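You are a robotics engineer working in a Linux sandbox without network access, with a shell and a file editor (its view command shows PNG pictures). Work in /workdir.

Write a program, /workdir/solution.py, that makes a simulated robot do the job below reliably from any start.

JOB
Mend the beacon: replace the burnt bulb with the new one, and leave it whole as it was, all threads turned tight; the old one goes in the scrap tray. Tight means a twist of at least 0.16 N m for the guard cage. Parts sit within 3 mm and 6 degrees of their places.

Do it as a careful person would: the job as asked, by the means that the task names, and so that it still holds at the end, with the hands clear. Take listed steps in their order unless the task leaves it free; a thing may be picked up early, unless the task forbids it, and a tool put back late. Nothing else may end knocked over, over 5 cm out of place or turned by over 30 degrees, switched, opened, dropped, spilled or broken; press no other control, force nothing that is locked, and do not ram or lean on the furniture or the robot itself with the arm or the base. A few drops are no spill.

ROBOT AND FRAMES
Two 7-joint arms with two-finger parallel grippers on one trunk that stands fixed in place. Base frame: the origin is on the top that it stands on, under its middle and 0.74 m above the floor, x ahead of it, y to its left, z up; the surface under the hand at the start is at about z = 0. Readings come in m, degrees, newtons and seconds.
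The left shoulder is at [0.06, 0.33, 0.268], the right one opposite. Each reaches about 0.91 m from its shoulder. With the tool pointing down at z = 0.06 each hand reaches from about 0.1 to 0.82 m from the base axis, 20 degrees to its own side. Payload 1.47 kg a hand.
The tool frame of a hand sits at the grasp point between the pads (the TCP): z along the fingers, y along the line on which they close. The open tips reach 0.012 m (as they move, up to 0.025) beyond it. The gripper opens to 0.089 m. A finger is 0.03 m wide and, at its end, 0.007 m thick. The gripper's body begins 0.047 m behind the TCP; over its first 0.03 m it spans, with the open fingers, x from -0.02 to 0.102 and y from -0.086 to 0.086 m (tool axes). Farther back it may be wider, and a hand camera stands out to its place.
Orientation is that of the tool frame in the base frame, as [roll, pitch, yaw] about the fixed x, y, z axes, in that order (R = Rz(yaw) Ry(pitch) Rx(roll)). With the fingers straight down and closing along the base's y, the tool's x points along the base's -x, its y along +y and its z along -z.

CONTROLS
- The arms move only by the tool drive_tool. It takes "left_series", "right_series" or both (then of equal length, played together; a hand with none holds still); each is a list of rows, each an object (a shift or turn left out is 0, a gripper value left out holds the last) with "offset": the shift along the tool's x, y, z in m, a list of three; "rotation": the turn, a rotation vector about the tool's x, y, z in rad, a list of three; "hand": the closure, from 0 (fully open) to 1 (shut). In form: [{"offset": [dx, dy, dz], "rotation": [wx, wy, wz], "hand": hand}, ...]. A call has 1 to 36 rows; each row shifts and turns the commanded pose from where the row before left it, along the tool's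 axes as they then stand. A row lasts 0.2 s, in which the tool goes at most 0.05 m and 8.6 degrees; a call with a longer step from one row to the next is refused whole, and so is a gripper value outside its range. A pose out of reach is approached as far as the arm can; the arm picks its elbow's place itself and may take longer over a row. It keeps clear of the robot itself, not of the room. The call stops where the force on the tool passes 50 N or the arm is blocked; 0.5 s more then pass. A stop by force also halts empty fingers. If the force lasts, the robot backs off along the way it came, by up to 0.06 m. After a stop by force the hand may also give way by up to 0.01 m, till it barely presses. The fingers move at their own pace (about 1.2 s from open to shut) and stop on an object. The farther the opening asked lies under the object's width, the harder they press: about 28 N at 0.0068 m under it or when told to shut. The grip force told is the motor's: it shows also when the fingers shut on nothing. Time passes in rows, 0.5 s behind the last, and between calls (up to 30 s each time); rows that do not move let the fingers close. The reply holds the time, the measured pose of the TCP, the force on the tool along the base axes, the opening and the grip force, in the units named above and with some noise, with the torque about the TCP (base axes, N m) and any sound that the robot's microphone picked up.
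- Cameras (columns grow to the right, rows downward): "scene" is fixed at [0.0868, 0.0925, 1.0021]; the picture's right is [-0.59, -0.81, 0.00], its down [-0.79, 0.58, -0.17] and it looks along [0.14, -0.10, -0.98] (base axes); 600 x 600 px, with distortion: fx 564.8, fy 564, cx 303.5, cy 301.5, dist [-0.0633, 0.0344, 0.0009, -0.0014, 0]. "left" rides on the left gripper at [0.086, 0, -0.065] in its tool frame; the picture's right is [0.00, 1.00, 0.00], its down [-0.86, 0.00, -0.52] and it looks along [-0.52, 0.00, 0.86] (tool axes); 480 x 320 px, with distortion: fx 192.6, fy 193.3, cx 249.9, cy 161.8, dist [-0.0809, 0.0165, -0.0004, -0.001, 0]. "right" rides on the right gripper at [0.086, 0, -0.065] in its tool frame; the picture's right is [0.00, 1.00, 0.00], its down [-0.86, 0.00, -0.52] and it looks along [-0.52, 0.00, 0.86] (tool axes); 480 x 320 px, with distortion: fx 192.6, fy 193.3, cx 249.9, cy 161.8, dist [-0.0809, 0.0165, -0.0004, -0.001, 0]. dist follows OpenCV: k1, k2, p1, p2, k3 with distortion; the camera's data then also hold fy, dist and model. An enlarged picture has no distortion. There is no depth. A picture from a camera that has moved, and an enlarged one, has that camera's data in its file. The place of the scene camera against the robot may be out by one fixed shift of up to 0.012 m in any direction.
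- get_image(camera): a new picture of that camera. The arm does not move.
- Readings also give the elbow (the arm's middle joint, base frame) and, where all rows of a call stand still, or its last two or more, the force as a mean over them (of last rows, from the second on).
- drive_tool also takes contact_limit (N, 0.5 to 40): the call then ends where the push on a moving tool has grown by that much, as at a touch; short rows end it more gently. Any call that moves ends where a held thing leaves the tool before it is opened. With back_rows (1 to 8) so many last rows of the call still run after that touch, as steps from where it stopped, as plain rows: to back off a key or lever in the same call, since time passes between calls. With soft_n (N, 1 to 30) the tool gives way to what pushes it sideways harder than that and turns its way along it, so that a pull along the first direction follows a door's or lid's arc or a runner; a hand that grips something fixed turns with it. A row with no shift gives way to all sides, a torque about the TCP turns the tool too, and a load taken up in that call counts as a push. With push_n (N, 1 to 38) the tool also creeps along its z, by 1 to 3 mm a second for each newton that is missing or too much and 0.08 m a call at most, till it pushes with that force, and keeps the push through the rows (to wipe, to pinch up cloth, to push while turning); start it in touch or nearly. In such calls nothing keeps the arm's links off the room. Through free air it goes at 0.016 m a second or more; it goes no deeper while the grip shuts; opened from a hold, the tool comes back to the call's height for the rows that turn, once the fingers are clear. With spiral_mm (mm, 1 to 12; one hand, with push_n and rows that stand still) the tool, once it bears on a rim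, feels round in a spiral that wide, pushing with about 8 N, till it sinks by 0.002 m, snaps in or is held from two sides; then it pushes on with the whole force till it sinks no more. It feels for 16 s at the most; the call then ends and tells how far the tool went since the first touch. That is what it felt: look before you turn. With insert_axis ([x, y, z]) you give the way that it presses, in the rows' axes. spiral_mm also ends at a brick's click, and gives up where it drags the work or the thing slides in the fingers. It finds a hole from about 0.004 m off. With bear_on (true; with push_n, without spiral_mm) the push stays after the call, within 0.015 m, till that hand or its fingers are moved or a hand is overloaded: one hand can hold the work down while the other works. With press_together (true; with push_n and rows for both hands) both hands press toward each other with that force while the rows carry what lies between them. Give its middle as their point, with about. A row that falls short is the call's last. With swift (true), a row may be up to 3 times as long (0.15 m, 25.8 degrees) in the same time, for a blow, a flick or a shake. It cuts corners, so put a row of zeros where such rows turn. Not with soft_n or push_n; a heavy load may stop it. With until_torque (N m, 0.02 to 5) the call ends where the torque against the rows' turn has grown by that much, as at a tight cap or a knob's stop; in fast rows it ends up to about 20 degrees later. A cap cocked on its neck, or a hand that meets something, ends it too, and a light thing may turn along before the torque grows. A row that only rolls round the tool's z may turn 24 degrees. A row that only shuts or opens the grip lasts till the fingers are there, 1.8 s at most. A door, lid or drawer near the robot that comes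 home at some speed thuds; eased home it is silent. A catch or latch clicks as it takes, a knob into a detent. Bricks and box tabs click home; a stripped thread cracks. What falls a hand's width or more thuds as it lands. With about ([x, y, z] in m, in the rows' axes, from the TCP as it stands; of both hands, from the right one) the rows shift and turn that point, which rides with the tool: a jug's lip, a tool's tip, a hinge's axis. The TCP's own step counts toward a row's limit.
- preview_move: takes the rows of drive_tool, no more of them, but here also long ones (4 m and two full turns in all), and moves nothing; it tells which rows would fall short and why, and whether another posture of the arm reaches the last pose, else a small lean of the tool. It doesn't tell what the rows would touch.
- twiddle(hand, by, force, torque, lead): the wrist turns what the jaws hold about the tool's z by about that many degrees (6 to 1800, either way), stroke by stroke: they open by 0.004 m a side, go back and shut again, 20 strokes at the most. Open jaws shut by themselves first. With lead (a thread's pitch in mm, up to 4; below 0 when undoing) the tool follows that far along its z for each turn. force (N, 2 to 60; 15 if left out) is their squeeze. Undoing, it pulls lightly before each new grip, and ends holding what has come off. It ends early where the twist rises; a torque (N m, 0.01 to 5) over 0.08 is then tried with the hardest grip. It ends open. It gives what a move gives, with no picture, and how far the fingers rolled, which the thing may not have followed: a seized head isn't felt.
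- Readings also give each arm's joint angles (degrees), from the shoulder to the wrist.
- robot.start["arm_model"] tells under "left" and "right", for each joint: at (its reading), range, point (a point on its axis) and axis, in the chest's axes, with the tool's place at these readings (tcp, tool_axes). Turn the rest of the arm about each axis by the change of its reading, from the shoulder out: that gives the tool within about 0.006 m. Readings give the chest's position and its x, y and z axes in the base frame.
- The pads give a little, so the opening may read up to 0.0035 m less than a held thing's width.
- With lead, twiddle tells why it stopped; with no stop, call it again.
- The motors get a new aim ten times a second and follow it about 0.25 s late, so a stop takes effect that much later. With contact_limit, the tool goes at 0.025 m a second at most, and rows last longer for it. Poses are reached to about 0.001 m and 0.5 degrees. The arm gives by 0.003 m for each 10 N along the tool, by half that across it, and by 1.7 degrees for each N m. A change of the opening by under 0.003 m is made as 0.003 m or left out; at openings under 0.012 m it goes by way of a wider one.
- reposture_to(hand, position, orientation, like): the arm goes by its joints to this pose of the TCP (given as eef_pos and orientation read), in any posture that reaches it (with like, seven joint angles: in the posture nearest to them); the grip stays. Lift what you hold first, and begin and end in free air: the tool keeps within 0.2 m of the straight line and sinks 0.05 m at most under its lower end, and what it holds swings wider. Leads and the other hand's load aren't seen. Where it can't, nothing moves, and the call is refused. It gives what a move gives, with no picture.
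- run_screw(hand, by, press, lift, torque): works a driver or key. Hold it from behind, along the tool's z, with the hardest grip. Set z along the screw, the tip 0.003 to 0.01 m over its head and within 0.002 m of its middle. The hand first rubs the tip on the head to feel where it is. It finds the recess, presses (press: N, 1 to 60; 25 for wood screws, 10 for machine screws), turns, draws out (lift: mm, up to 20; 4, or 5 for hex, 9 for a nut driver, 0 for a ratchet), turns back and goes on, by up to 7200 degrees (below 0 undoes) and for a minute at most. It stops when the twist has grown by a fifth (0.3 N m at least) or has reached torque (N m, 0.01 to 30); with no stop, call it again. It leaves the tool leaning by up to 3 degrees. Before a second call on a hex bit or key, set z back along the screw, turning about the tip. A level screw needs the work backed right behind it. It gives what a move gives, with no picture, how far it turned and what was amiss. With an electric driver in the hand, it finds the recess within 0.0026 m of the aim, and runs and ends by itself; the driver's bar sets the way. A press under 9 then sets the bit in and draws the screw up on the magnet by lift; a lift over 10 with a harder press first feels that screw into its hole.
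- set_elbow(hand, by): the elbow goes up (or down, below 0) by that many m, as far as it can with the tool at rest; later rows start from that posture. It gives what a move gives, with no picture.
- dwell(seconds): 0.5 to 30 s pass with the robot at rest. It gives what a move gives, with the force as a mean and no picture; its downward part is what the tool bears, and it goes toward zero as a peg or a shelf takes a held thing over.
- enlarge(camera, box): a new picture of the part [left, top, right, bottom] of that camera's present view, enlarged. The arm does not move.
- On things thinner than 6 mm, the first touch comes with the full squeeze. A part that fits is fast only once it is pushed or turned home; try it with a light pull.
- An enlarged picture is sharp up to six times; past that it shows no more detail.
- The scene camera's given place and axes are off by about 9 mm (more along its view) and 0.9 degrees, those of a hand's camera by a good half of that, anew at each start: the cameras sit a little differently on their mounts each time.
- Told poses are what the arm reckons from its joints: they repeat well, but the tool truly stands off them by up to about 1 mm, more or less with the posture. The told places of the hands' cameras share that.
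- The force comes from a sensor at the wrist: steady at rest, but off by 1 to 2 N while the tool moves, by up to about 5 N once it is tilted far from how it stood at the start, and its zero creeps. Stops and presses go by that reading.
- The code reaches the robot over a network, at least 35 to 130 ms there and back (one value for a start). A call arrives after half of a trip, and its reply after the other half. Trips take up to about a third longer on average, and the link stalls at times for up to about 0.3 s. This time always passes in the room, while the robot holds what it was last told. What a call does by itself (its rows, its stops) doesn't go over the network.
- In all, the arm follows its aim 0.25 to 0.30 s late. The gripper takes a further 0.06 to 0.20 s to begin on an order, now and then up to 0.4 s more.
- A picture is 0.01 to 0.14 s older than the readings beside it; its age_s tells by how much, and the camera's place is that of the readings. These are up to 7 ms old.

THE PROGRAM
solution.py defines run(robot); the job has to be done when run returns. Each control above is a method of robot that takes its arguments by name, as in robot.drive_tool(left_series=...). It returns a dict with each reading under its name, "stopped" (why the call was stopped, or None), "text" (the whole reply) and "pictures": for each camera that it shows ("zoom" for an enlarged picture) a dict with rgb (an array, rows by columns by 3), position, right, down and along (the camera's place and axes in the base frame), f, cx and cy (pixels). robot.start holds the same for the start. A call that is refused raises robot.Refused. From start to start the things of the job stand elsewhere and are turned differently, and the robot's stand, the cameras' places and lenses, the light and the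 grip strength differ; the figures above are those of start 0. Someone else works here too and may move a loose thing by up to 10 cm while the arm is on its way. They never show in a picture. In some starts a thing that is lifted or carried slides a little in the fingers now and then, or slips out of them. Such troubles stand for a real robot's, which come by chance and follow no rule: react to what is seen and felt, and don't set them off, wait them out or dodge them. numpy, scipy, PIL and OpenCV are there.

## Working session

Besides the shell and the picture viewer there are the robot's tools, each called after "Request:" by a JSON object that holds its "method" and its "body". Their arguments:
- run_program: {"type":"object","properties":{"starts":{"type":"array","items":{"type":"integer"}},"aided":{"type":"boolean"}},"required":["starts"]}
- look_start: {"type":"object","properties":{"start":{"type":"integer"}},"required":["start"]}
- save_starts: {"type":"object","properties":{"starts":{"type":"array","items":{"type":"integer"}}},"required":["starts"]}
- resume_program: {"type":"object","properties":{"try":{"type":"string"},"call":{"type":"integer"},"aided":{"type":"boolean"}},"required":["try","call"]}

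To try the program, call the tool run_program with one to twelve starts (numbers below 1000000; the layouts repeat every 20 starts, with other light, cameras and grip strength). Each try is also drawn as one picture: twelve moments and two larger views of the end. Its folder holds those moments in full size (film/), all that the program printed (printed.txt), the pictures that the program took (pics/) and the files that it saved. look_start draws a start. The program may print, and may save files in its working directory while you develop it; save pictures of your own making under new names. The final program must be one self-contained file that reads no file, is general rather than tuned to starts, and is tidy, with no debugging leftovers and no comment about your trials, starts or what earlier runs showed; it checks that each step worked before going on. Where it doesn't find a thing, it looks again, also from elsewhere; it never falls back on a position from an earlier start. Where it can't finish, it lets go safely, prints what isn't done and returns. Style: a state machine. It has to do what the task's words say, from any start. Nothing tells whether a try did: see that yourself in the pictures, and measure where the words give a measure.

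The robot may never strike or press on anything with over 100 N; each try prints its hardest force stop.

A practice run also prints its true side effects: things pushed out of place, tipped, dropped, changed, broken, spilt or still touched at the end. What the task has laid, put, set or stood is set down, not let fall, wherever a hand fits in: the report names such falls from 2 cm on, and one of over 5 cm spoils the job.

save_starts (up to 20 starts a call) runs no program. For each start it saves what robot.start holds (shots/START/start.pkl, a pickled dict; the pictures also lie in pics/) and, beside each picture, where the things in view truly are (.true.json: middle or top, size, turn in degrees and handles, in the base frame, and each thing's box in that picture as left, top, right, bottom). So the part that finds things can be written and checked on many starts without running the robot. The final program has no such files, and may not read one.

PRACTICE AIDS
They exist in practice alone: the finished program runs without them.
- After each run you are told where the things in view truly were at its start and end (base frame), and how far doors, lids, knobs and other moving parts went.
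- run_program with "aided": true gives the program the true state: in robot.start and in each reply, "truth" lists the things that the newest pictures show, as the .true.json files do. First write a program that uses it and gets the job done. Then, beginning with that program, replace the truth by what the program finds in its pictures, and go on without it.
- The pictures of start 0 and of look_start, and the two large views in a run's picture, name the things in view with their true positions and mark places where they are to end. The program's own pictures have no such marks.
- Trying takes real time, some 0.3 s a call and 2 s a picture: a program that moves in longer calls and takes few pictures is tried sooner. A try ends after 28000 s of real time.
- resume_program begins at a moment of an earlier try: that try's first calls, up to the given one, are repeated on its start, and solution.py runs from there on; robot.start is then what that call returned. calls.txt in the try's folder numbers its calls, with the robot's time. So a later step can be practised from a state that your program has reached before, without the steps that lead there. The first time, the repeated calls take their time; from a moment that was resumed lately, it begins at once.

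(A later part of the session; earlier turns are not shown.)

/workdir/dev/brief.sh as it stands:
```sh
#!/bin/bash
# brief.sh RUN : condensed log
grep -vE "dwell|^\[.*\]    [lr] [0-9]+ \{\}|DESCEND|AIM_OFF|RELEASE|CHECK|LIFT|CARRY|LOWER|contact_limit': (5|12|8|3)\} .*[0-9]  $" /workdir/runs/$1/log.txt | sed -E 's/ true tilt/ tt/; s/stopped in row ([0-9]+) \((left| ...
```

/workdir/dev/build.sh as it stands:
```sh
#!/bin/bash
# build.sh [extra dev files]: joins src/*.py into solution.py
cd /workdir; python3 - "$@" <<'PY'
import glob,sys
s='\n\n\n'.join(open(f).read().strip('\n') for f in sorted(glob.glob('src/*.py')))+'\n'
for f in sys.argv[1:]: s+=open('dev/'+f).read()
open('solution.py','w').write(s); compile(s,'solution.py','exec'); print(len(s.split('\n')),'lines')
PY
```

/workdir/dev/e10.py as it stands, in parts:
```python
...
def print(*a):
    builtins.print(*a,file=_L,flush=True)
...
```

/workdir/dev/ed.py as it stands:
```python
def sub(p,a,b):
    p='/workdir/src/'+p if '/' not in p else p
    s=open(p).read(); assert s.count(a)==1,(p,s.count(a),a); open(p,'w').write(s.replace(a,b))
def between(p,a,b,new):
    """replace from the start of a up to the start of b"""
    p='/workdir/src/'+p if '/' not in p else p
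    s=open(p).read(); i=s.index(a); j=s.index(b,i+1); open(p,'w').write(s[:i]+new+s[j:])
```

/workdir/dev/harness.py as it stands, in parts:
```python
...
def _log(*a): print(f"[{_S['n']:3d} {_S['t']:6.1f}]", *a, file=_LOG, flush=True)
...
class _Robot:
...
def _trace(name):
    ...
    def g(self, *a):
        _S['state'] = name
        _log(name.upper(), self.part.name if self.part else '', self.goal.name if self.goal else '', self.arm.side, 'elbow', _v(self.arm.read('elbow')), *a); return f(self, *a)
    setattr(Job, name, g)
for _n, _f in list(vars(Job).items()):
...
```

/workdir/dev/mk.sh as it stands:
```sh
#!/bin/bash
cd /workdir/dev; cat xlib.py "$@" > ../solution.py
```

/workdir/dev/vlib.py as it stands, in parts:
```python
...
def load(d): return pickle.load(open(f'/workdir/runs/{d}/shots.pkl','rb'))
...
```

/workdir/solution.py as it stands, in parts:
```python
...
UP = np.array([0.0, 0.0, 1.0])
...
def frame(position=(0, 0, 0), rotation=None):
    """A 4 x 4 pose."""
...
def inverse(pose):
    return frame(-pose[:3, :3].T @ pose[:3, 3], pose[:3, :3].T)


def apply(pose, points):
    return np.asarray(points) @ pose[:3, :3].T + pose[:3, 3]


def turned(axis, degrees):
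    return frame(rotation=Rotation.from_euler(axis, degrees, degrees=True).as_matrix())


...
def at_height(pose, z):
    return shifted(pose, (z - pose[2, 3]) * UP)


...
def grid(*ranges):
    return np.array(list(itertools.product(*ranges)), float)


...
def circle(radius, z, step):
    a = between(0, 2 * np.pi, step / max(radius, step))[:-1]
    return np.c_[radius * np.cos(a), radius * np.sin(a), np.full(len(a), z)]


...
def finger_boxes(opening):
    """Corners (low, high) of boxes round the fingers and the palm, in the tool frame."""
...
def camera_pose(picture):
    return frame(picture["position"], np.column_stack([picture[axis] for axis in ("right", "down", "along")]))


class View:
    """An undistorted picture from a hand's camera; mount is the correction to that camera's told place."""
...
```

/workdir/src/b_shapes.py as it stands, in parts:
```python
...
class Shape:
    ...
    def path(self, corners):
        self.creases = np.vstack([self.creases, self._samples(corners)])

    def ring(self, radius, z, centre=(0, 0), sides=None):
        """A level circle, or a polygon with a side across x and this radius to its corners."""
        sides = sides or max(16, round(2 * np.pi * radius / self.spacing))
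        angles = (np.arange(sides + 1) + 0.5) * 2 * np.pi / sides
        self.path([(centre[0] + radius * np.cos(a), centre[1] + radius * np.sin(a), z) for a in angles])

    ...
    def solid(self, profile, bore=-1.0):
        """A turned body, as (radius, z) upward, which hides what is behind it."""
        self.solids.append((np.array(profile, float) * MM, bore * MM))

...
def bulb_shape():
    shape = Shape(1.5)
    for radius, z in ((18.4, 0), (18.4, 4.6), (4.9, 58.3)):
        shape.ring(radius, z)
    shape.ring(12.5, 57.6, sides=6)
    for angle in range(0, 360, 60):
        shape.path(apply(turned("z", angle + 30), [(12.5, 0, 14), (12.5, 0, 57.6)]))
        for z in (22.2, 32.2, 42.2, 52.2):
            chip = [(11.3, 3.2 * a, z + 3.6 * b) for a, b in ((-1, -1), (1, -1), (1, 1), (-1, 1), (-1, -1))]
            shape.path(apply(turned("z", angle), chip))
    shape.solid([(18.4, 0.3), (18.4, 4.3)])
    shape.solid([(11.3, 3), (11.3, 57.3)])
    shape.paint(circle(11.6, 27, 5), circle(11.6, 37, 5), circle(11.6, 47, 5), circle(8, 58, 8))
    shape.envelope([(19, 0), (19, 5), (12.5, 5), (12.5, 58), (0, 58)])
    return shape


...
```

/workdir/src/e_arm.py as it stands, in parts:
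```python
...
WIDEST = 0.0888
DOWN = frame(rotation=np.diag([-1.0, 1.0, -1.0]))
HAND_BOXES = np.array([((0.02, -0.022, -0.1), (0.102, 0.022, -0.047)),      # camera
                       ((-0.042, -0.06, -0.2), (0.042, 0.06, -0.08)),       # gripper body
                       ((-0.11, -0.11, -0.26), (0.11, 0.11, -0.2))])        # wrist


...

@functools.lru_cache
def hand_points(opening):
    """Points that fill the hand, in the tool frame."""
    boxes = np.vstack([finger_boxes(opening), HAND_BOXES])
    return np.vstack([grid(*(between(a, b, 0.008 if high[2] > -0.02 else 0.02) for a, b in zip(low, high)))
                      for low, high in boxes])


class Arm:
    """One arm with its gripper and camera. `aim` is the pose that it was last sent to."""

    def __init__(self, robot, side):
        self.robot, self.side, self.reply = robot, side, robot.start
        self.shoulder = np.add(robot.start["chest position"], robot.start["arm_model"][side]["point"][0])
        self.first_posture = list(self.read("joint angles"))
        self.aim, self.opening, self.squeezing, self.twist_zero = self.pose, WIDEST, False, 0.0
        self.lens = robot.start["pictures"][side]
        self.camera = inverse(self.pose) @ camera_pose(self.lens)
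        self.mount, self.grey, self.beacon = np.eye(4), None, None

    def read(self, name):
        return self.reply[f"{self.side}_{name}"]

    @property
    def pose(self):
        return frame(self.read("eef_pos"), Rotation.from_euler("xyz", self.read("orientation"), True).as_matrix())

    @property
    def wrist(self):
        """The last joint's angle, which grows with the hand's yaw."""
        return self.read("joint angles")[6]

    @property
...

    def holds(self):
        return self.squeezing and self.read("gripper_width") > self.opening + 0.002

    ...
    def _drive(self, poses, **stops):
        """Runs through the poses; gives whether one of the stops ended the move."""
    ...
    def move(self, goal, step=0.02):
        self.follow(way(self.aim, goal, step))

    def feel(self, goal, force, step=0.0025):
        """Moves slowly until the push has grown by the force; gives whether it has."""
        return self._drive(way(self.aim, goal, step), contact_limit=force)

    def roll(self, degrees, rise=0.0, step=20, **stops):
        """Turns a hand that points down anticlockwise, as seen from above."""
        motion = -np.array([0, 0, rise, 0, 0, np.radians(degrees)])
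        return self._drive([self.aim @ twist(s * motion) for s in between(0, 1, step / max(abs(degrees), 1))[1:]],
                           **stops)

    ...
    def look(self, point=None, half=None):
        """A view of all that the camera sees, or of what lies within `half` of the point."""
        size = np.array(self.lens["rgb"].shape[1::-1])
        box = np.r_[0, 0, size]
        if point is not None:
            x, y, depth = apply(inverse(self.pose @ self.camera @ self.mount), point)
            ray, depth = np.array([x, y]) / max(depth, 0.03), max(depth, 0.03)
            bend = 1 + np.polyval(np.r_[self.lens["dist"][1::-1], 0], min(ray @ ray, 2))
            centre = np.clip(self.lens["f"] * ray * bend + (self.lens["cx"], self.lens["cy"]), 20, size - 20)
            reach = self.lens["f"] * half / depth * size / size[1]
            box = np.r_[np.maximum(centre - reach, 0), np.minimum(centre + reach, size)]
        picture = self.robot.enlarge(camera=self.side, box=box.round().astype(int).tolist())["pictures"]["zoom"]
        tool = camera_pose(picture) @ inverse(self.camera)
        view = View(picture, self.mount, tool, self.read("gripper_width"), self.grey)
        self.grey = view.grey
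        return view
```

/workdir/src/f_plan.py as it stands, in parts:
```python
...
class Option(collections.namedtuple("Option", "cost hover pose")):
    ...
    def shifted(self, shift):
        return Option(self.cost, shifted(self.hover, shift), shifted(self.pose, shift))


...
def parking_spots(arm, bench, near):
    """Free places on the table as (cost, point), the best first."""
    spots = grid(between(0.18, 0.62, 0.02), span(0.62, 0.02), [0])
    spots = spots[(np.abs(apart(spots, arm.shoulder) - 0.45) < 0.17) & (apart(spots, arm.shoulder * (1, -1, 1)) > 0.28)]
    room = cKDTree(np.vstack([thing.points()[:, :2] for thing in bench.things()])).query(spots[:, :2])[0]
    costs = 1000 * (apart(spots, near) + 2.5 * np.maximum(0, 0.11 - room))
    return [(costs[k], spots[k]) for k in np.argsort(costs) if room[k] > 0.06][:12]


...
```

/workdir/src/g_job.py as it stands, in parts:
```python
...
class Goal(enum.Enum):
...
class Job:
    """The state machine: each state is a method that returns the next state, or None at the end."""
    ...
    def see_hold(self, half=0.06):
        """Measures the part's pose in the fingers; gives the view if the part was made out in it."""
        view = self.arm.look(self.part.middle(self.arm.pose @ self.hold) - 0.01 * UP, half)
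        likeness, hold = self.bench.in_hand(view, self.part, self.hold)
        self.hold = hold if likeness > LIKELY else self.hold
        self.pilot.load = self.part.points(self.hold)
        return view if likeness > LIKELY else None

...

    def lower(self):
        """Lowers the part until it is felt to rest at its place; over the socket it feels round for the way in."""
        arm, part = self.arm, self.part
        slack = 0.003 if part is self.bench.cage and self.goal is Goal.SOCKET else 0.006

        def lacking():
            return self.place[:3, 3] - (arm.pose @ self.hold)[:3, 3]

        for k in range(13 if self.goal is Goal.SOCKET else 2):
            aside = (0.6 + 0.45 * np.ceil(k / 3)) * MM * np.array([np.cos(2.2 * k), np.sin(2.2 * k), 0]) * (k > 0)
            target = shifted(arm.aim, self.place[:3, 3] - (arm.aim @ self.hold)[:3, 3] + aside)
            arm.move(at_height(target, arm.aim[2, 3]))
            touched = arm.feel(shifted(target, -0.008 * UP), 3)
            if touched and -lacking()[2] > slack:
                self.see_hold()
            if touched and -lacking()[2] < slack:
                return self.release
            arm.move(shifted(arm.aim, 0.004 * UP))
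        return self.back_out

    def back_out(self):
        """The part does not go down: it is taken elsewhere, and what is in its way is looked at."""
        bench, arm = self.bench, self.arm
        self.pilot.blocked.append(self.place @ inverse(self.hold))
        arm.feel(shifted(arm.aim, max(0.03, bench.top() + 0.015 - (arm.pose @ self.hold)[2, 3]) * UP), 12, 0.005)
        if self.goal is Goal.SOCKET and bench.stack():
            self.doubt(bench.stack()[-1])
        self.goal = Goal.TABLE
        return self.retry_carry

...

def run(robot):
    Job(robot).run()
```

View /workdir/my/z.png

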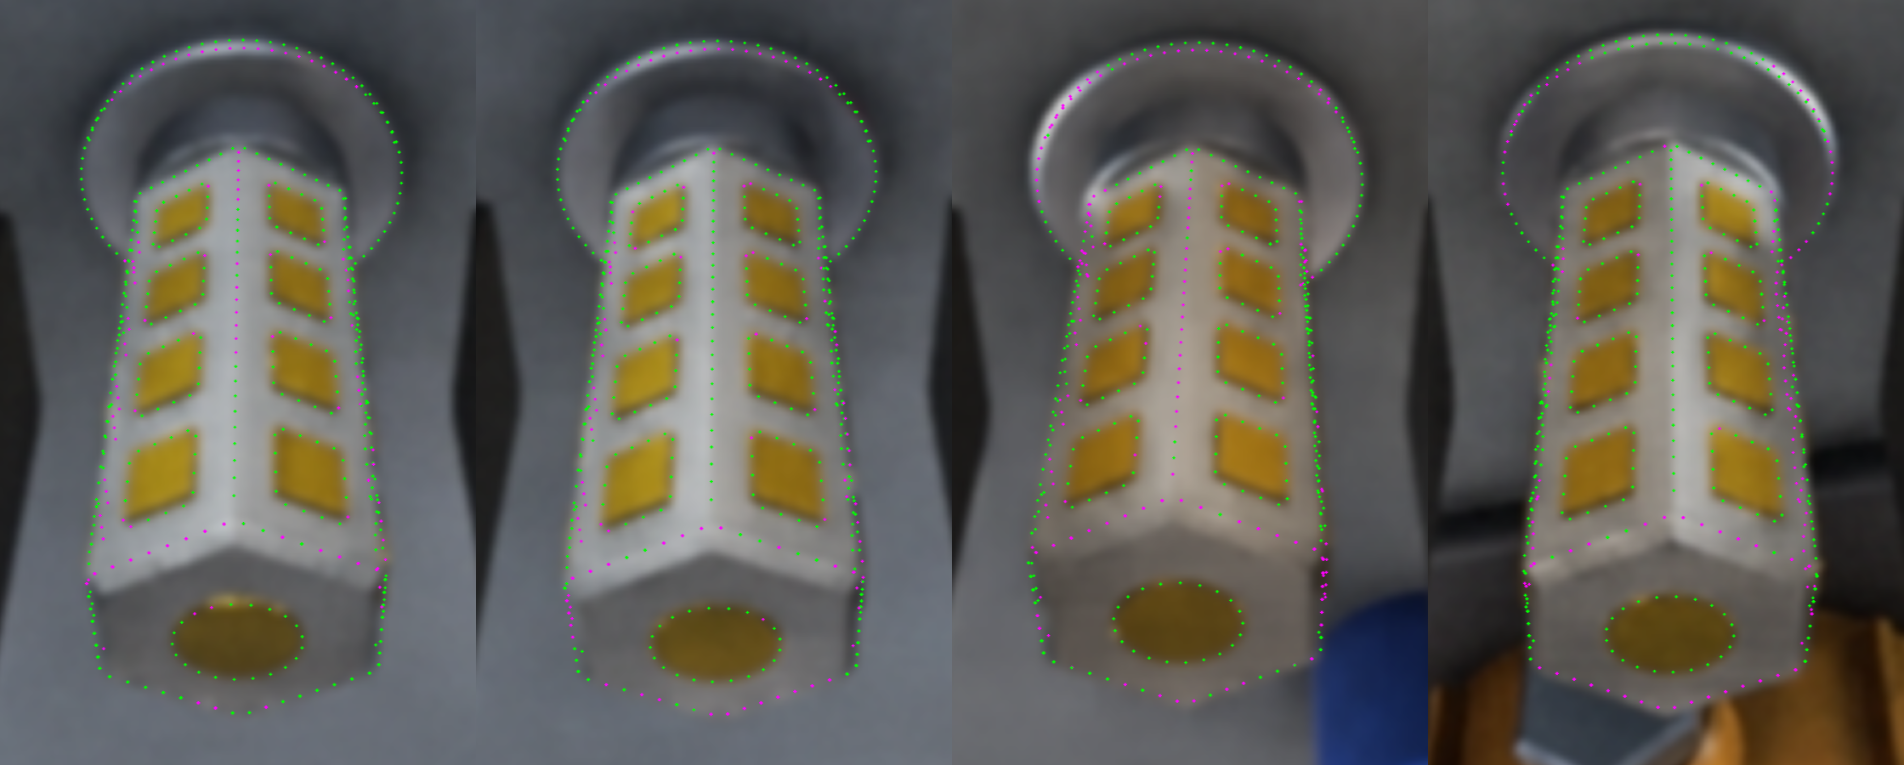

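```bash
cd /workdir; cat > /tmp/e.py <<'E'
import sys; sys.path.insert(0,'/workdir/dev')
from ed import *
between('b_shapes.py','    for radius, z in ((18.4, 0), (18.4, 4.6)','    shape.solid([(18.4, 0.3)','''    for radius, z in ((17.4, 0.2), (18.4, 4.8), (4.9, 58.6)):
        shape.ring(radius, z)
    shape.ring(12.7, 14.4, sides=6)
    shape.ring(12.5, 57.3, sides=6)
    for angle in range(0, 360, 60):
        shape.path(apply(turned("z", angle + 30), [(12.5, 0, 14.4), (12.5, 0, 56)]))
        for z in (21.7, 31.7, 41.7, 51.7):
            chip = [(11.3, 3.1 * a, z + 3.3 * b) for a, b in ((-1, -1), (1, -1), (1, 1), (-1, 1), (-1, -1))]
            shape.path(apply(turned("z", angle), chip))
''')
sub('b_shapes.py','''    shape.solid([(18.4, 0.3), (18.4, 4.3)])
    shape.solid([(11.3, 3), (11.3, 57.3)])''','''    shape.solid([(17.2, 0.5), (18.3, 4.5)])
    shape.solid([(11, 3), (11, 57.3)])''')
# arm
sub('e_arm.py','''HAND_BOXES = np.array([((0.02, -0.022, -0.1), (0.102, 0.022, -0.047)),      # camera
                       ((-0.042, -0.06, -0.2), (0.042, 0.06, -0.08)),       # gripper body
                       ((-0.11, -0.11, -0.26), (0.11, 0.11, -0.2))])        # wrist
''','''HAND_BOXES = np.array([((0.02, -0.022, -0.1), (0.102, 0.022, -0.047)),      # camera
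                       ((-0.042, -0.06, -0.2), (0.042, 0.06, -0.08))])      # gripper body
''')
between('e_arm.py','@functools.lru_cache','    def read(','''@functools.lru_cache
def hand_points(opening):
    """Points that fill the hand and ring the wrist, in the tool frame."""
    points = [circle(radius, z, 0.015) for radius, z in grid([0.06, 0.09, 0.12], [-0.2, -0.23, -0.26])]
    for low, high in np.vstack([finger_boxes(opening), HAND_BOXES]):
        points.append(grid(*(between(a, b, 0.008 if high[2] > -0.02 else 0.02) for a, b in zip(low, high))))
    return np.vstack(points)


class Arm:
    """One arm with its gripper and camera. `aim` is the pose that it was last sent to."""

    def __init__(self, robot, side):
        model = robot.start["arm_model"][side]
        self.robot, self.side, self.reply = robot, side, robot.start
        self.shoulder = np.add(robot.start["chest position"], model["point"][0])
        self.wrist_sense = np.sign(model["axis"][6][2])
        self.first_posture = list(self.read("joint angles"))
        self.offset, self.twist_zero = np.zeros(3), 0.0     # corrections to the readings
        self.aim, self.opening, self.squeezing = self.pose, WIDEST, False
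        self.lens = robot.start["pictures"][side]
        self.camera = inverse(self.pose) @ camera_pose(self.lens)
        self.mount, self.grey, self.beacon = np.eye(4), None, None

''')
sub('e_arm.py','''        return frame(self.read("eef_pos"), Rotation.from_euler("xyz", self.read("orientation"), True).as_matrix())''',
'''        rotation = Rotation.from_euler("xyz", self.read("orientation"), degrees=True)
        return frame(self.read("eef_pos") + self.offset, rotation.as_matrix())''')
sub('e_arm.py','''        """The last joint's angle, which grows with the hand's yaw."""
        return self.read("joint angles")[6]''','''        """The last joint's angle, counted so that it grows with the hand's yaw."""
        return self.wrist_sense * self.read("joint angles")[6]''')
between('e_arm.py','    @property\n    def elbow_height','    def holds','')
sub('e_arm.py','''    def roll(self''','''    def feel_round(self):
        """Presses lightly and feels round in a spiral until what is held sinks into its hole."""
        self._drive([self.aim] * 3, push_n=4, spiral_mm=4)

    def roll(self''')
sub('e_arm.py','''        """A view of all that the camera sees, or of what lies within `half` of the point."""''','''        """A view of all that the camera sees, or of what lies within `half` of the point.

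        The picture tells the hand's pose more finely than the readings do, so the next move starts from that.
        """''')
sub('e_arm.py','''        tool = camera_pose(picture) @ inverse(self.camera)
        view = View(picture, self.mount, tool, self.read("gripper_width"), self.grey)''','''        self.aim = camera_pose(picture) @ inverse(self.camera)
        self.offset += (self.aim - self.pose)[:3, 3]
        view = View(picture, self.mount, self.aim, self.read("gripper_width"), self.grey)''')
sub('f_plan.py','''    room = cKDTree(np.vstack([thing.points()[:, :2] for thing in bench.things()])).query(spots[:, :2])[0]
''','''    points = np.vstack([thing.points() for thing in bench.things()])
    room = cKDTree(points[:, :2]).query(spots[:, :2])[0]
    if points[:, 2].max() > 0.2:    # high enough to meet the wrist
        room = np.minimum(room, cKDTree(points[points[:, 2] > 0.2, :2]).query(spots[:, :2])[0] - 0.1)
''')
between('g_job.py','    def lower','    def back_out','''    def lower(self):
        """Lowers the part until it is felt to rest at its place; on the socket's rim it feels round for the way in."""
        arm, part, socket = self.arm, self.part, self.goal is Goal.SOCKET
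        slack = 0.003 if socket and part is self.bench.cage else 0.006

        def lacking():
            return (arm.pose @ self.hold - self.place)[2, 3]

        for _ in range(3):
            target = shifted(arm.aim, (self.place - arm.aim @ self.hold)[:3, 3])
            arm.move(at_height(target, arm.aim[2, 3]))
            touched = lacking() > 0.02 and arm.feel(shifted(target, 0.016 * UP), 3)
            touched = touched or arm.feel(shifted(target, -0.008 * UP), 3, 0.001)
            if touched and lacking() > slack:
                arm.feel_round() if socket else self.see_hold()
            if touched and lacking() < slack:
                return self.release
            arm.move(shifted(arm.aim, 0.004 * UP))
        return self.back_out

''')
E
python3 /tmp/e.py
cat >> dev/harness.py <<'E'
_SNAPS = []
def _snap(job, state):
    arms = {p.arm.side: dict(arm={k: copy.deepcopy(v) for k, v in vars(p.arm).items() if k not in ('robot', 'reply', 'lens')}, load=p.load, blocked=list(p.blocked)) for p in (job.pilot, job.idle)}
    b = job.bench
    _SNAPS.append(dict(n=_S['n'], state=state, arms=arms, side=job.arm.side, poses={t.name: t.pose.copy() for t in b.things()}, part=job.part and job.part.name, goal=job.goal and job.goal.name,
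                       doubted={p.name: copy.copy(v) for p, v in job.doubted.items()}, plain={k: copy.deepcopy(v) for k, v in vars(job).items() if k not in ('bench', 'pilot', 'idle', 'part', 'goal', 'doubted')}))
def _restore(robot, snap):
    start = dict(robot.start); start['pictures'] = {k: dict(v, rgb=np.zeros((320, 480, 3), np.uint8)) for k, v in snap['lenses'].items()}
    r = _Robot(robot); r.start = start; job = Job(r); b = job.bench
    if snap['side'] != job.arm.side: job.pilot, job.idle = job.idle, job.pilot
    for p in (job.pilot, job.idle):
        d = snap['arms'][p.arm.side]; vars(p.arm).update(d['arm']); p.load, p.blocked = d['load'], d['blocked']
    things = {t.name: t for t in (b.beacon, b.tray, b.leaflet, *b.parts)}
    for n, pose in snap['poses'].items(): things[n].pose = pose
    vars(job).update(snap['plain']); job.part = things.get(snap['part']); job.goal = snap['goal'] and Goal[snap['goal']]
    job.doubted = {things[n]: v for n, v in snap['doubted'].items()}; _S['n'] = snap['n']
    return job
_RESUME = None
def _first(job, state): return state
def run(robot):
    job = _S['job'] = _restore(robot, _RESUME) if _RESUME else Job(_Robot(robot))
    try:
        if _RESUME:
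            def once():
                del job.survey
                return _first(job, getattr(job, _RESUME['state']))
            job.survey = once
        job.run()
    except Exception: _log(traceback.format_exc()); raise
    finally:
        _log('END moves', job.moves, 'upsets', job.upsets, 'handovers', job.handovers, 'twist', job.twist, 'trouble', job.trouble, 'cpu', round(time.process_time()))
        pickle.dump(_SHOTS, open('shots.pkl', 'wb'))
        pickle.dump(dict(snaps=_SNAPS, lenses={p.arm.side: {k: v for k, v in p.arm.lens.items() if k != 'rgb'} for p in (job.pilot, job.idle)}), open('snaps.pkl', 'wb'))
E
python3 - <<'E'
s=open('/workdir/dev/harness.py').read()
i=s.index('def run(robot)'); j=s.index('_SNAPS = []'); s=s[:i]+s[j:]
s=s.replace("        _S['state'] = name\n","        _S['state'] = name\n        if not a: _snap(self, name)\n")
open('/workdir/dev/harness.py','w').write(s)
E
cat > dev/resume.sh <<'E'
#!/bin/bash
# resume.sh RUN CALL STATE [extra.py]: builds solution.py so that it goes on from that snapshot
cd /workdir; python3 - "$@" <<'PY'
import sys,pickle,base64
d=pickle.load(open(f'runs/{sys.argv[1]}/snaps.pkl','rb'))
s=next(s for s in d['snaps'] if s['n']==int(sys.argv[2]) and s['state']==sys.argv[3]); s['lenses']=d['lenses']
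t=f"\nimport base64\n_RESUME = pickle.loads(base64.b64decode({base64.b64encode(pickle.dumps(s))!r}))\n"
if len(sys.argv)>4: t+=open(sys.argv[4]).read()
open('dev/_resume.py','w').write(t)
PY
dev/build.sh harness.py _resume.py
E
chmod +x dev/resume.sh; dev/build.sh harness.py; python3 -c "
import pickle,glob,numpy as np,os
os.chdir('/tmp'); exec(open('/workdir/solution.py').read())
class R: start=pickle.load(open('/workdir/shots/0/start.pkl','rb')); Refused=Exception
j=Job(R); print(j.arm.wrist, j.idle.arm.wrist, len(hand_points(0.05))); _snap(j,'survey'); print(len(pickle.dumps(_SNAPS)))"
```

```text
1703 lines
-140.4 140.8 1303
1986
```

Request:
{"method": "run_program", "body": {"starts": [14,17,18,19], "aided": true}}

```text
start 14: the program ran to its end; ended at 564 s after 281 calls; force stops 0; side effects: none; picture: runs/023_start14/film.png
truly, at the start (base frame, m): bulb middle [0.171, 0.014, 0.029], turned -13.0 degrees; beacon dome middle [0.29, 0.1, 0.095], turned -90.0 degrees; guard cage middle [0.29, 0.1, 0.106], turned -90.0 degrees; scrap tray top [0.3, -0.13, 0.004], turned -90.0 degrees; scrap tray middle [0.3, -0.13, 0.015], turned -90.0 degrees; leaflet middle [0.537, 0.235, 0.133], turned -110.0 degrees
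truly, at the end (base frame, m): bulb middle [0.29, 0.1, 0.087], turned -30.0 degrees; beacon dome middle [0.29, 0.1, 0.095], turned -90.0 degrees; guard cage middle [0.29, 0.1, 0.106], turned -38.0 degrees; burnt bulb middle [0.301, -0.13, 0.033], turned -90.0 degrees; scrap tray top [0.3, -0.13, 0.004], turned -90.0 degrees; box of beacon domes middle [0.68, 0.7, 0.05], turned -87.0 degrees; box of spare seals middle [0.695, -0.535, 0.03], turned -86.0 degrees
The beacon is mended; the cage was turned to 0.29 N m.

start 17: the program ran to its end; ended at 560 s after 296 calls; force stops 0; side effects: none; picture: runs/023_start17/film.png
truly, at the start (base frame, m): bulb middle [0.284, 0.219, 0.029], turned -114.0 degrees; beacon dome middle [0.29, 0.05, 0.095], turned -90.0 degrees; guard cage middle [0.29, 0.05, 0.106], turned -90.0 degrees; scrap tray top [0.3, -0.18, 0.004], turned -90.0 degrees; leaflet middle [0.621, -0.045, 0.133], turned -86.0 degrees; scrap tray middle [0.3, -0.18, 0.015], turned -90.0 degrees
truly, at the end (base frame, m): bulb middle [0.29, 0.05, 0.087], turned -90.0 degrees; beacon dome middle [0.29, 0.05, 0.095], turned -88.0 degrees; guard cage middle [0.29, 0.05, 0.106], turned -25.0 degrees; burnt bulb middle [0.301, -0.181, 0.033], turned -120.0 degrees; scrap tray top [0.3, -0.18, 0.004], turned -90.0 degrees; box of beacon domes middle [0.68, 0.65, 0.05], turned -87.0 degrees; box of spare seals middle [0.695, -0.585, 0.03], turned -86.0 degrees
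The beacon is mended; the cage was turned to 0.29 N m.

start 18: the program ran to its end; ended at 513 s after 267 calls; force stops 0; side effects: none; picture: runs/023_start18/film.png
truly, at the start (base frame, m): bulb middle [0.368, 0.265, 0.029], turned 105.0 degrees; beacon dome middle [0.34, 0.1, 0.095], turned -90.0 degrees; guard cage middle [0.34, 0.1, 0.106], turned -90.0 degrees; scrap tray top [0.35, -0.13, 0.004], turned -90.0 degrees; leaflet middle [0.562, 0.216, 0.133], turned -85.0 degrees; scrap tray middle [0.35, -0.13, 0.015], turned -90.0 degrees
truly, at the end (base frame, m): bulb middle [0.34, 0.101, 0.087], turned 89.0 degrees; beacon dome middle [0.34, 0.1, 0.095], turned -91.0 degrees; guard cage middle [0.34, 0.1, 0.106], turned -90.0 degrees; burnt bulb middle [0.349, -0.13, 0.033], turned -90.0 degrees; scrap tray top [0.35, -0.13, 0.004], turned -90.0 degrees
The beacon is mended; the cage was turned to 0.29 N m.

start 19: the program ran to its end; ended at 539 s after 280 calls; force stops 0; side effects: none; picture: runs/023_start19/film.png
truly, at the start (base frame, m): bulb middle [0.192, 0.037, 0.029], turned 63.0 degrees; beacon dome middle [0.34, 0.1, 0.095], turned -90.0 degrees; guard cage middle [0.34, 0.1, 0.106], turned -90.0 degrees; scrap tray top [0.35, -0.13, 0.004], turned -90.0 degrees; leaflet middle [0.653, 0.049, 0.133], turned -77.0 degrees; scrap tray middle [0.35, -0.13, 0.015], turned -90.0 degrees
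truly, at the end (base frame, m): bulb middle [0.34, 0.1, 0.087], turned 90.0 degrees; beacon dome middle [0.341, 0.1, 0.095], turned -85.0 degrees; guard cage middle [0.34, 0.1, 0.106], turned -25.0 degrees; burnt bulb middle [0.35, -0.132, 0.033], turned -90.0 degrees; scrap tray top [0.35, -0.13, 0.004], turned -90.0 degrees
The beacon is mended; the cage was turned to 0.29 N m.
```

```bash
cd /workdir; for s in 14 17 18 19; do echo == $s; grep -c dwell runs/023_start$s/log.txt; grep -E "spiral|UPSET|SEARCH|WITHDRAW|BACK_OUT|preview|END" runs/023_start$s/log.txt | cut -c1-190; done; dev/brief.sh 023_start14 175 | sed -n '/APPROACH new bulb/,$p'; grep -A45 "TIGHTEN guard" runs/023_start14/log.txt | tail -42 | cut -c1-140
```

```text
== 14
16
[ 40   84.5] SEARCH new bulb  left elbow (145.9 272.0 547.0)
[ 51  100.9] DESCEND guard cage TABLE left elbow (-76.9 311.1 532.1)
[ 92  192.1] DESCEND dome TABLE left elbow (-127.9 171.1 435.0)
[114  235.7] DESCEND holding collar TABLE left elbow (-121.1 199.9 465.1)
[136  276.9] DESCEND burnt bulb TRAY left elbow (-116.2 215.9 479.0)
[157  316.7] DESCEND new bulb SOCKET left elbow (-159.0 262.0 458.2)
[178  350.9] DESCEND holding collar SOCKET left elbow (97.0 93.0 444.0)
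[198  387.9] DESCEND dome SOCKET left elbow (-10.9 251.0 546.0)
[219  427.1] DESCEND guard cage SOCKET left elbow (-70.0 253.8 525.1)
[231  472.8]    l 3 {'push_n': 4, 'spiral_mm': 4} p=(291.4 98.4 169.3) F=[-0.9, 2.4, -2.6] Tz=-0.01 w=0.032 j7=70.9 e=0.50  ['the left tool went since the first touch: [0.0015, -0.0003, 0.00
[241  483.9] DESCEND guard cage TIGHTEN left elbow (-114.8 235.8 490.2)
[281  563.9] END moves 9 upsets 0 handovers 0 twist 0.29000000000000004 trouble None cpu 65
== 17
17
[ 29   57.4] SEARCH new bulb  left elbow (114.0 193.1 527.2)
[ 39   72.0] DESCEND guard cage TABLE left elbow (62.0 402.0 557.0)
[ 80  167.2] DESCEND dome TABLE left elbow (29.0 355.9 562.9)
[101  207.4] DESCEND holding collar TABLE left elbow (37.0 354.9 564.0)
[122  245.4] DESCEND burnt bulb TRAY left elbow (28.1 351.1 563.0)
[142  286.2] DESCEND new bulb SOCKET left elbow (-55.1 400.0 532.9)
[162  320.4] DESCEND holding collar SOCKET left elbow (107.1 303.1 561.0)
[164  324.0] WITHDRAW holding collar SOCKET left elbow (156.9 282.7 545.0)
[165  326.8] SEARCH holding collar SOCKET left elbow (106.0 302.9 561.1)
[175  340.6] DESCEND holding collar SOCKET left elbow (34.2 343.2 564.0)
[195  375.8] DESCEND dome SOCKET left elbow (62.1 332.9 566.1)
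[213  410.6] SEARCH guard cage SOCKET left elbow (133.1 281.1 552.2)
[228  429.8] DESCEND guard cage SOCKET left elbow (129.0 280.0 553.0)
[248  469.0] DESCEND guard cage TIGHTEN left elbow (-1.9 354.9 558.1)
[296  559.5] END moves 11 upsets 0 handovers 0 twist 0.29000000000000004 trouble None cpu 56
== 18
12
[ 29   54.0] SEARCH new bulb  left elbow (242.1 294.9 500.9)
[ 39   67.6] DESCEND guard cage TABLE left elbow (86.9 437.0 544.0)
[ 84  163.7] DESCEND dome TABLE left elbow (46.1 373.9 561.9)
[105  206.2] DESCEND holding collar TABLE left elbow (104.1 428.2 546.2)
[126  245.3] DESCEND burnt bulb TRAY left elbow (94.1 419.9 550.0)
[146  285.3] DESCEND new bulb SOCKET left elbow (40.1 462.0 534.0)
[166  319.0] DESCEND holding collar SOCKET left elbow (75.0 260.8 556.9)
[186  355.4] DESCEND dome SOCKET left elbow (-55.8 513.2 472.1)
[207  393.7] DESCEND guard cage SOCKET left elbow (63.1 427.1 548.9)
[226  430.4] DESCEND guard cage TIGHTEN left elbow (63.0 417.9 553.1)
[267  513.3] END moves 9 upsets 0 handovers 0 twist 0.29 trouble None cpu 42
== 19
15
[ 29   54.1] SEARCH new bulb  left elbow (174.9 251.9 531.0)
[ 39   68.5] DESCEND guard cage TABLE left elbow (-16.1 323.9 556.2)
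[ 90  174.0] DESCEND dome TABLE left elbow (-36.2 265.1 542.1)
[114  216.6] DESCEND holding collar TABLE left elbow (-39.8 246.0 535.8)
[135  256.6] DESCEND burnt bulb TRAY left elbow (-36.0 256.9 539.9)
[158  300.0] DESCEND new bulb SOCKET left elbow (209.2 434.9 502.9)
[178  334.7] DESCEND holding collar SOCKET left elbow (184.2 297.0 537.1)
[198  371.5] DESCEND dome SOCKET left elbow (259.8 383.8 481.9)
[210  398.3]    l 3 {'push_n': 4, 'spiral_mm': 4} p=(341.3 100.0 111.7) F=[0.1, 0.5, 0.4] Tz=0.01 w=0.0508 j7=73.9 e=0.51 stopped in row 3 (left hand): it sank and bears ag ['the left tool w
[219  409.0] DESCEND guard cage SOCKET left elbow (44.9 604.0 384.0)
[239  448.6] DESCEND guard cage TIGHTEN left elbow (142.0 476.0 514.0)
[264  508.9] SEARCH guard cage TIGHTEN left elbow (231.0 508.0 434.8)
[280  539.3] END moves 9 upsets 0 handovers 0 twist 0.29 trouble None cpu 51
[152  311.2] APPROACH new bulb SOCKET left elbow (-31.0 120.9 459.0)
[155  314.8]   confirm #31 0.3s new bulb 0.79 (171.8 14.0 29.1) tilt 0.4 yaw 106 ERR (0.8 0.0 0.1) tt 0 yaw -13.0
[159  320.3]   between_jaws #32 0.0s new bulb 0.79 (171.5 14.1 28.7) tilt 0.6 yaw 106 ERR (0.5 0.1 -0.3) tt 0 yaw -13.0
[162  323.8]   in_hand #33 0.9s new bulb 0.78 hold (0.4 -0.1 46.5) swing 0.2 | (171.6 13.9 59.3) tilt 0.1 yaw 106 ERR (0.6 -0.1 0.3) tt 0 yaw -14.0
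[166  330.2]   in_hand #34 1.0s new bulb 0.73 hold (0.3 -0.1 46.6) swing 0.3 | (292.1 99.0 137.5) tilt 0.6 yaw 90 ERR (1.1 -0.0 -0.5) tt 0 yaw -30.0
[166  330.2]   sight_beacon #34 0.0s (291.1 99.3 0.0) tilt 0.0 yaw -90
[169  340.4]    l 25 {'cl': 3} p=(290.0 98.6 104.2) F=[-0.2, 0.6, -0.1] Tz=0.0 w=0.0216 j7=72.8 e=0.52 STOP18  
[172  344.0]   confirm #35 0.3s new bulb 0.77 (291.0 99.1 87.1) tilt 0.1 yaw -90 ERR (1.0 -0.9 0.1) tt 0 yaw -30.0
[172  344.0] APPROACH holding collar SOCKET left elbow (-99.8 248.1 505.0)
[176  349.2]   confirm #36 0.1s holding collar 0.79 (440.7 -139.7 13.1) tilt 0.2 yaw -80 ERR (0.7 -0.7 0.1) tt 0 yaw -80.0
[180  354.5]   between_jaws #37 0.0s holding collar 0.84 (440.5 -139.6 12.8) tilt 0.5 yaw -80 ERR (0.5 -0.6 -0.2) tt 0 yaw -80.0
[183  358.5]   in_hand #38 0.3s holding collar 0.87 hold (-0.4 -0.1 36.5) swing 0.2 | (441.0 -140.3 42.5) tilt 0.4 yaw -80 ERR (-0.0 -0.3 -0.5) tt 0 yaw -80.0
[186  364.6]   in_hand #39 0.3s holding collar 0.86 hold (-0.5 -0.1 36.7) swing 0.2 | (292.1 100.0 158.7) tilt 0.2 yaw -90 ERR (1.1 -1.0 -0.3) tt 0 yaw -90.0
[186  364.6]   sight_beacon #39 0.0s (291.3 99.2 0.0) tilt 0.0 yaw -90
[189  376.7]    l 25 {'cl': 3} p=(291.1 99.3 98.1) F=[-0.2, 0.9, 0.0] Tz=-0.01 w=0.0405 j7=58.2 e=0.54 STOP19  
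[192  380.3]   confirm #40 0.1s holding collar 0.82 (292.0 99.5 75.4) tilt 0.1 yaw -90 ERR (1.0 -0.5 0.4) tt 0 yaw -90.0
[192  380.3] APPROACH dome SOCKET left elbow (-86.0 266.9 520.1)
[196  386.2]   confirm #41 0.1s dome 0.86 (320.5 440.0 37.8) tilt 0.5 yaw -100 ERR (1.5 -0.0 0.8) tt 0 yaw -101.0
[200  391.5]   between_jaws #42 0.0s dome 0.83 (320.7 439.8 36.8) tilt 0.7 yaw -100 ERR (1.7 -0.2 -0.2) tt 0 yaw -101.0
[203  395.5]   in_hand #43 0.3s dome 0.75 hold (-1.0 -0.1 53.1) swing 0.3 | (320.7 439.4 66.4) tilt 0.4 yaw -101 ERR (1.7 0.4 -0.6) tt 0 yaw -100.0
[206  402.6]   in_hand #44 0.4s dome 0.63 hold (-1.1 -0.2 53.2) swing 0.3 | (290.9 99.8 184.1) tilt 0.3 yaw -90 ERR (0.9 -1.2 -0.9) tt 0 yaw -90.0
[206  402.6]   sight_beacon #44 0.1s (291.2 99.5 0.0) tilt 0.0 yaw -90
[210  417.0]    l 26 {'cl': 3} p=(290.6 99.3 110.1) F=[-0.1, 0.8, -0.2] Tz=0.0 w=0.0503 j7=73.2 e=0.52 STOP21  
[213  420.6]   confirm #45 0.2s dome 0.79 (291.2 99.3 95.5) tilt 0.1 yaw -90 ERR (1.2 -0.7 0.5) tt 0 yaw -90.0
[213  420.6] APPROACH guard cage SOCKET left elbow (-103.1 245.1 502.0)
[217  425.3]   confirm #46 0.2s guard cage 0.72 (340.5 300.6 47.7) tilt 0.1 yaw -177 ERR (1.5 -0.4 -0.3) tt 0 yaw -57.0
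[221  430.9]   between_jaws #47 0.0s guard cage 0.69 (340.3 300.8 47.6) tilt 0.0 yaw -177 ERR (1.3 -0.2 -0.4) tt 0 yaw -57.0
[224  434.4]   in_hand #48 1.3s guard cage 0.70 hold (0.2 0.2 105.5) swing 0.2 | (341.0 300.8 77.6) tilt 0.1 yaw -177 ERR (2.0 -0.2 -0.4) tt 0 yaw -57.0
[227  441.2]   in_hand #49 1.8s guard cage 0.64 hold (0.2 0.1 105.6) swing 0.2 | (290.2 99.4 209.9) tilt 0.3 yaw -150 ERR (1.2 -0.6 -0.1) tt 0 yaw -30.0
[227  441.2]   sight_beacon #49 0.1s (291.2 99.3 0.0) tilt 0.0 yaw -90
[230  455.0]    l 25 {'cl': 3} p=(290.2 98.1 173.9) F=[-0.3, 0.6, -1.7] Tz=-0.01 w=0.032 j7=71.1 e=0.49 STOP14  
[231  472.8]    l 3 {'push_n': 4, 'spiral_mm': 4} p=(291.4 98.4 169.3) F=[-0.9, 2.4, -2.6] Tz=-0.01 w=0.032 j7=70.9 e=0.50  ['the left tool went since the first touch: [0.0015
[236  478.8]   confirm #50 0.7s guard cage 0.72 (291.3 98.8 111.9) tilt 0.1 yaw -148 ERR (1.3 -1.2 -0.1) tt 0 yaw -28.0
[236  478.8] APPROACH guard cage TIGHTEN left elbow (-112.1 238.1 493.0)
[239  481.5]   confirm #51 0.7s guard cage 0.72 (291.5 99.1 111.7) tilt 0.1 yaw -148 ERR (1.5 -0.9 -0.3) tt 0 yaw -28.0
[242  487.5] TIGHTEN guard cage TIGHTEN left elbow (-107.0 230.9 494.1)
[245  494.9]    l 19 {'push_n': 4, 'until_torque': 0.12} p=(290.1 99.1 167.9) F=[-0.7, 4.8, 3.0] Tz=0.01 w=0.0316 j7=-87.6 e=0.55  
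[249  505.1]    l 19 {'push_n': 4, 'until_torque': 0.12} p=(290.9 99.5 166.4) F=[-0.6, 4.9, 3.1] Tz=0.01 w=0.0313 j7=-108.8 e=0.56  
[253  516.0]    l 19 {'push_n': 4, 'until_torque': 0.12} p=(290.7 99.6 164.4) F=[0.8, 4.6, 3.8] Tz=0.02 w=0.0316 j7=-110.1 e=0.56  
[257  526.5]    l 19 {'push_n': 4, 'until_torque': 0.12} p=(290.8 99.6 163.3) F=[2.1, 4.0, 1.4] Tz=0.01 w=0.0316 j7=-110.5 e=0.56  
[263  539.0]    l 19 {'push_n': 4, 'until_torque': 0.12} p=(290.4 99.4 162.9) F=[-0.1, 1.4, 0.0] Tz=-0.15 w=0.032 j7=-77.7 e=0.56 STOP18 the torque grew by  
[274  549.3]   confirm #52 0.8s guard cage 0.63 (291.2 99.3 105.9) tilt 0.1 yaw -38 ERR (1.2 -0.7 -0.1) tt 0 yaw -38.0
[274  549.3] REVIEW guard cage TIGHTEN left elbow (-23.1 383.2 548.9)
[277  553.8]   find_flat #53 0.7s scrap tray 0.94 (299.8 -132.0 0.0) tilt 0.0 yaw 90 ERR (-0.2 -2.0) tt 0 yaw -90.0
[278  553.8]   confirm #54 0.2s burnt bulb 0.68 (300.9 -131.5 33.5) tilt 0.2 yaw -90 ERR (-0.1 -1.5 0.5) tt 0 yaw -90.0
[278  553.8] RETIRE burnt bulb TIGHTEN left elbow (139.0 229.1 536.9)
[281  563.9] REPORT burnt bulb TIGHTEN left elbow (62.1 352.9 564.9)
[281  563.9] END moves 9 upsets 0 handovers 0 twist 0.29000000000000004 trouble None cpu 65
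[242  487.5] TIGHTEN guard cage TIGHTEN left elbow (-107.0 230.9 494.1)
[243  488.5]    l 2 {} p=(290.2 98.6 168.9) F=[0.5, 1.1, -1.0] Tz=-0.01 w=0.0541 j7=106.8 e=0.46  
[244  490.5]    l 1 {} p=(290.2 98.8 168.8) F=[0.3, 0.9, -0.7] Tz=-0.02 w=0.0316 j7=106.6 e=0.46  
[245  494.9]    l 19 {'push_n': 4, 'until_torque': 0.12} p=(290.1 99.1 167.9) F=[-0.7, 4.8, 3.0] Tz=0.01 w=0.0316 j7=-87.6 e=0.55  
[246  496.6]    l 1 {} p=(290.1 99.2 167.9) F=[0.1, 0.9, -0.8] Tz=0.0 w=0.0541 j7=-87.7 e=0.55  
[247  499.3]    l 10 {} p=(290.5 98.3 166.8) F=[0.1, 1.0, -0.8] Tz=-0.01 w=0.0541 j7=89.0 e=0.50  
[248  500.7]    l 1 {} p=(290.4 98.7 167.8) F=[-1.1, 1.8, 1.9] Tz=-0.02 w=0.0313 j7=89.1 e=0.50  
[249  505.1]    l 19 {'push_n': 4, 'until_torque': 0.12} p=(290.9 99.5 166.4) F=[-0.6, 4.9, 3.1] Tz=0.01 w=0.0313 j7=-108.8 e=0.56  
[250  506.7]    l 1 {} p=(290.8 99.6 166.3) F=[0.0, 0.9, -1.0] Tz=-0.01 w=0.0536 j7=-108.9 e=0.56  
[251  509.7]    l 12 {} p=(290.4 98.5 165.1) F=[0.0, 0.9, -0.8] Tz=-0.01 w=0.0536 j7=89.8 e=0.51  
[252  511.6]    l 1 {} p=(289.9 98.6 166.0) F=[-1.6, 1.7, 1.6] Tz=-0.04 w=0.0316 j7=89.7 e=0.51  
[253  516.0]    l 19 {'push_n': 4, 'until_torque': 0.12} p=(290.7 99.6 164.4) F=[0.8, 4.6, 3.8] Tz=0.02 w=0.0316 j7=-110.1 e=0.56  
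[254  517.6]    l 1 {} p=(290.7 99.7 164.4) F=[0.2, 0.7, -0.9] Tz=-0.01 w=0.0541 j7=-110.2 e=0.56  
[255  520.7]    l 12 {} p=(289.9 98.6 163.1) F=[-0.1, 0.8, -0.9] Tz=-0.01 w=0.0541 j7=90.8 e=0.52  
[256  522.1]    l 1 {} p=(290.2 98.5 164.5) F=[-2.1, 2.5, 4.2] Tz=0.0 w=0.0316 j7=90.4 e=0.52  
[257  526.5]    l 19 {'push_n': 4, 'until_torque': 0.12} p=(290.8 99.6 163.3) F=[2.1, 4.0, 1.4] Tz=0.01 w=0.0316 j7=-110.5 e=0.56  
[258  528.3]    l 1 {} p=(290.8 99.7 163.3) F=[-0.1, 1.1, -1.1] Tz=-0.02 w=0.0541 j7=-110.6 e=0.56  
[259  531.3]    l 12 {} p=(290.4 98.7 161.8) F=[0.4, 0.8, -1.3] Tz=-0.02 w=0.0541 j7=91.5 e=0.53  
[260  532.4]    dwell (290.4 98.6 161.8) (420.0 -580.3 359.2)
[261  533.5]    dwell (290.4 98.6 161.9) (420.0 -580.3 359.2)
[262  534.9]    l 1 {} p=(290.1 98.4 163.8) F=[-3.0, 2.3, 4.6] Tz=0.0 w=0.032 j7=91.3 e=0.53  
[263  539.0]    l 19 {'push_n': 4, 'until_torque': 0.12} p=(290.4 99.4 162.9) F=[-0.1, 1.4, 0.0] Tz=-0.15 w=0.032 j7=-77.7 e=0.56 stopped in
[264  539.8]    l 1 {} p=(290.4 99.5 162.9) F=[-0.1, 0.1, -0.8] Tz=0.14 w=0.032 j7=-80.7 e=0.56  
[265  540.9]    dwell (290.4 99.5 162.9) (420.0 -580.3 359.2)
[266  541.7]    l 1 {} p=(290.4 99.5 162.9) F=[0.2, 0.7, -0.8] Tz=0.12 w=0.032 j7=-84.7 e=0.56  
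[267  542.5]    l 1 {} p=(290.4 99.4 162.9) F=[0.3, 0.5, -0.6] Tz=0.1 w=0.0316 j7=-88.5 e=0.56  
[268  543.3]    l 1 {} p=(290.5 99.6 162.9) F=[0.5, 0.9, -0.7] Tz=0.19 w=0.0316 j7=-91.8 e=0.56  
[269  544.1]    l 1 {} p=(290.6 99.5 162.9) F=[0.3, 0.4, -0.8] Tz=0.22 w=0.0316 j7=-93.7 e=0.56  
[270  544.9]    l 1 {} p=(290.6 99.5 162.9) F=[0.2, 0.6, -0.8] Tz=0.23 w=0.0313 j7=-95.5 e=0.56  
[271  545.7]    l 1 {} p=(290.6 99.6 162.9) F=[0.3, 0.6, -0.7] Tz=0.27 w=0.0313 j7=-97.3 e=0.56  
[272  546.9]    l 1 {} p=(290.6 99.6 162.9) F=[0.1, 0.6, -1.1] Tz=-0.02 w=0.0536 j7=-97.7 e=0.56  
[273  549.3]    l 9 {} p=(289.9 99.6 238.0) F=[0.3, 0.7, -1.1] Tz=-0.02 w=0.0536 j7=-97.8 e=0.55  
[273  549.3] CHECK guard cage TIGHTEN left elbow (-23.1 383.2 548.9)
[274  549.3]   confirm #52 0.8s guard cage 0.63 (291.2 99.3 105.9) tilt 0.1 yaw -38 ERR (1.2 -0.7 -0.1) true tilt 0 yaw -38.0
[274  549.3] REVIEW guard cage TIGHTEN left elbow (-23.1 383.2 548.9)
[277  553.8]   find_flat #53 0.7s scrap tray 0.94 (299.8 -132.0 0.0) tilt 0.0 yaw 90 ERR (-0.2 -2.0) true tilt 0 yaw -90.0
[277  553.8] CHECK burnt bulb TIGHTEN left elbow (139.0 229.1 536.9)
[278  553.8]   confirm #54 0.2s burnt bulb 0.68 (300.9 -131.5 33.5) tilt 0.2 yaw -90 ERR (-0.1 -1.5 0.5) true tilt 0 yaw -90.0
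[278  553.8] RETIRE burnt bulb TIGHTEN left elbow (139.0 229.1 536.9)
[281  563.9]    dwell (421.4 580.5 360.3) (419.9 -580.3 359.2)
[281  563.9] REPORT burnt bulb TIGHTEN left elbow (62.1 352.9 564.9)
[281  563.9] END moves 9 upsets 0 handovers 0 twist 0.29000000000000004 trouble None cpu 65
```

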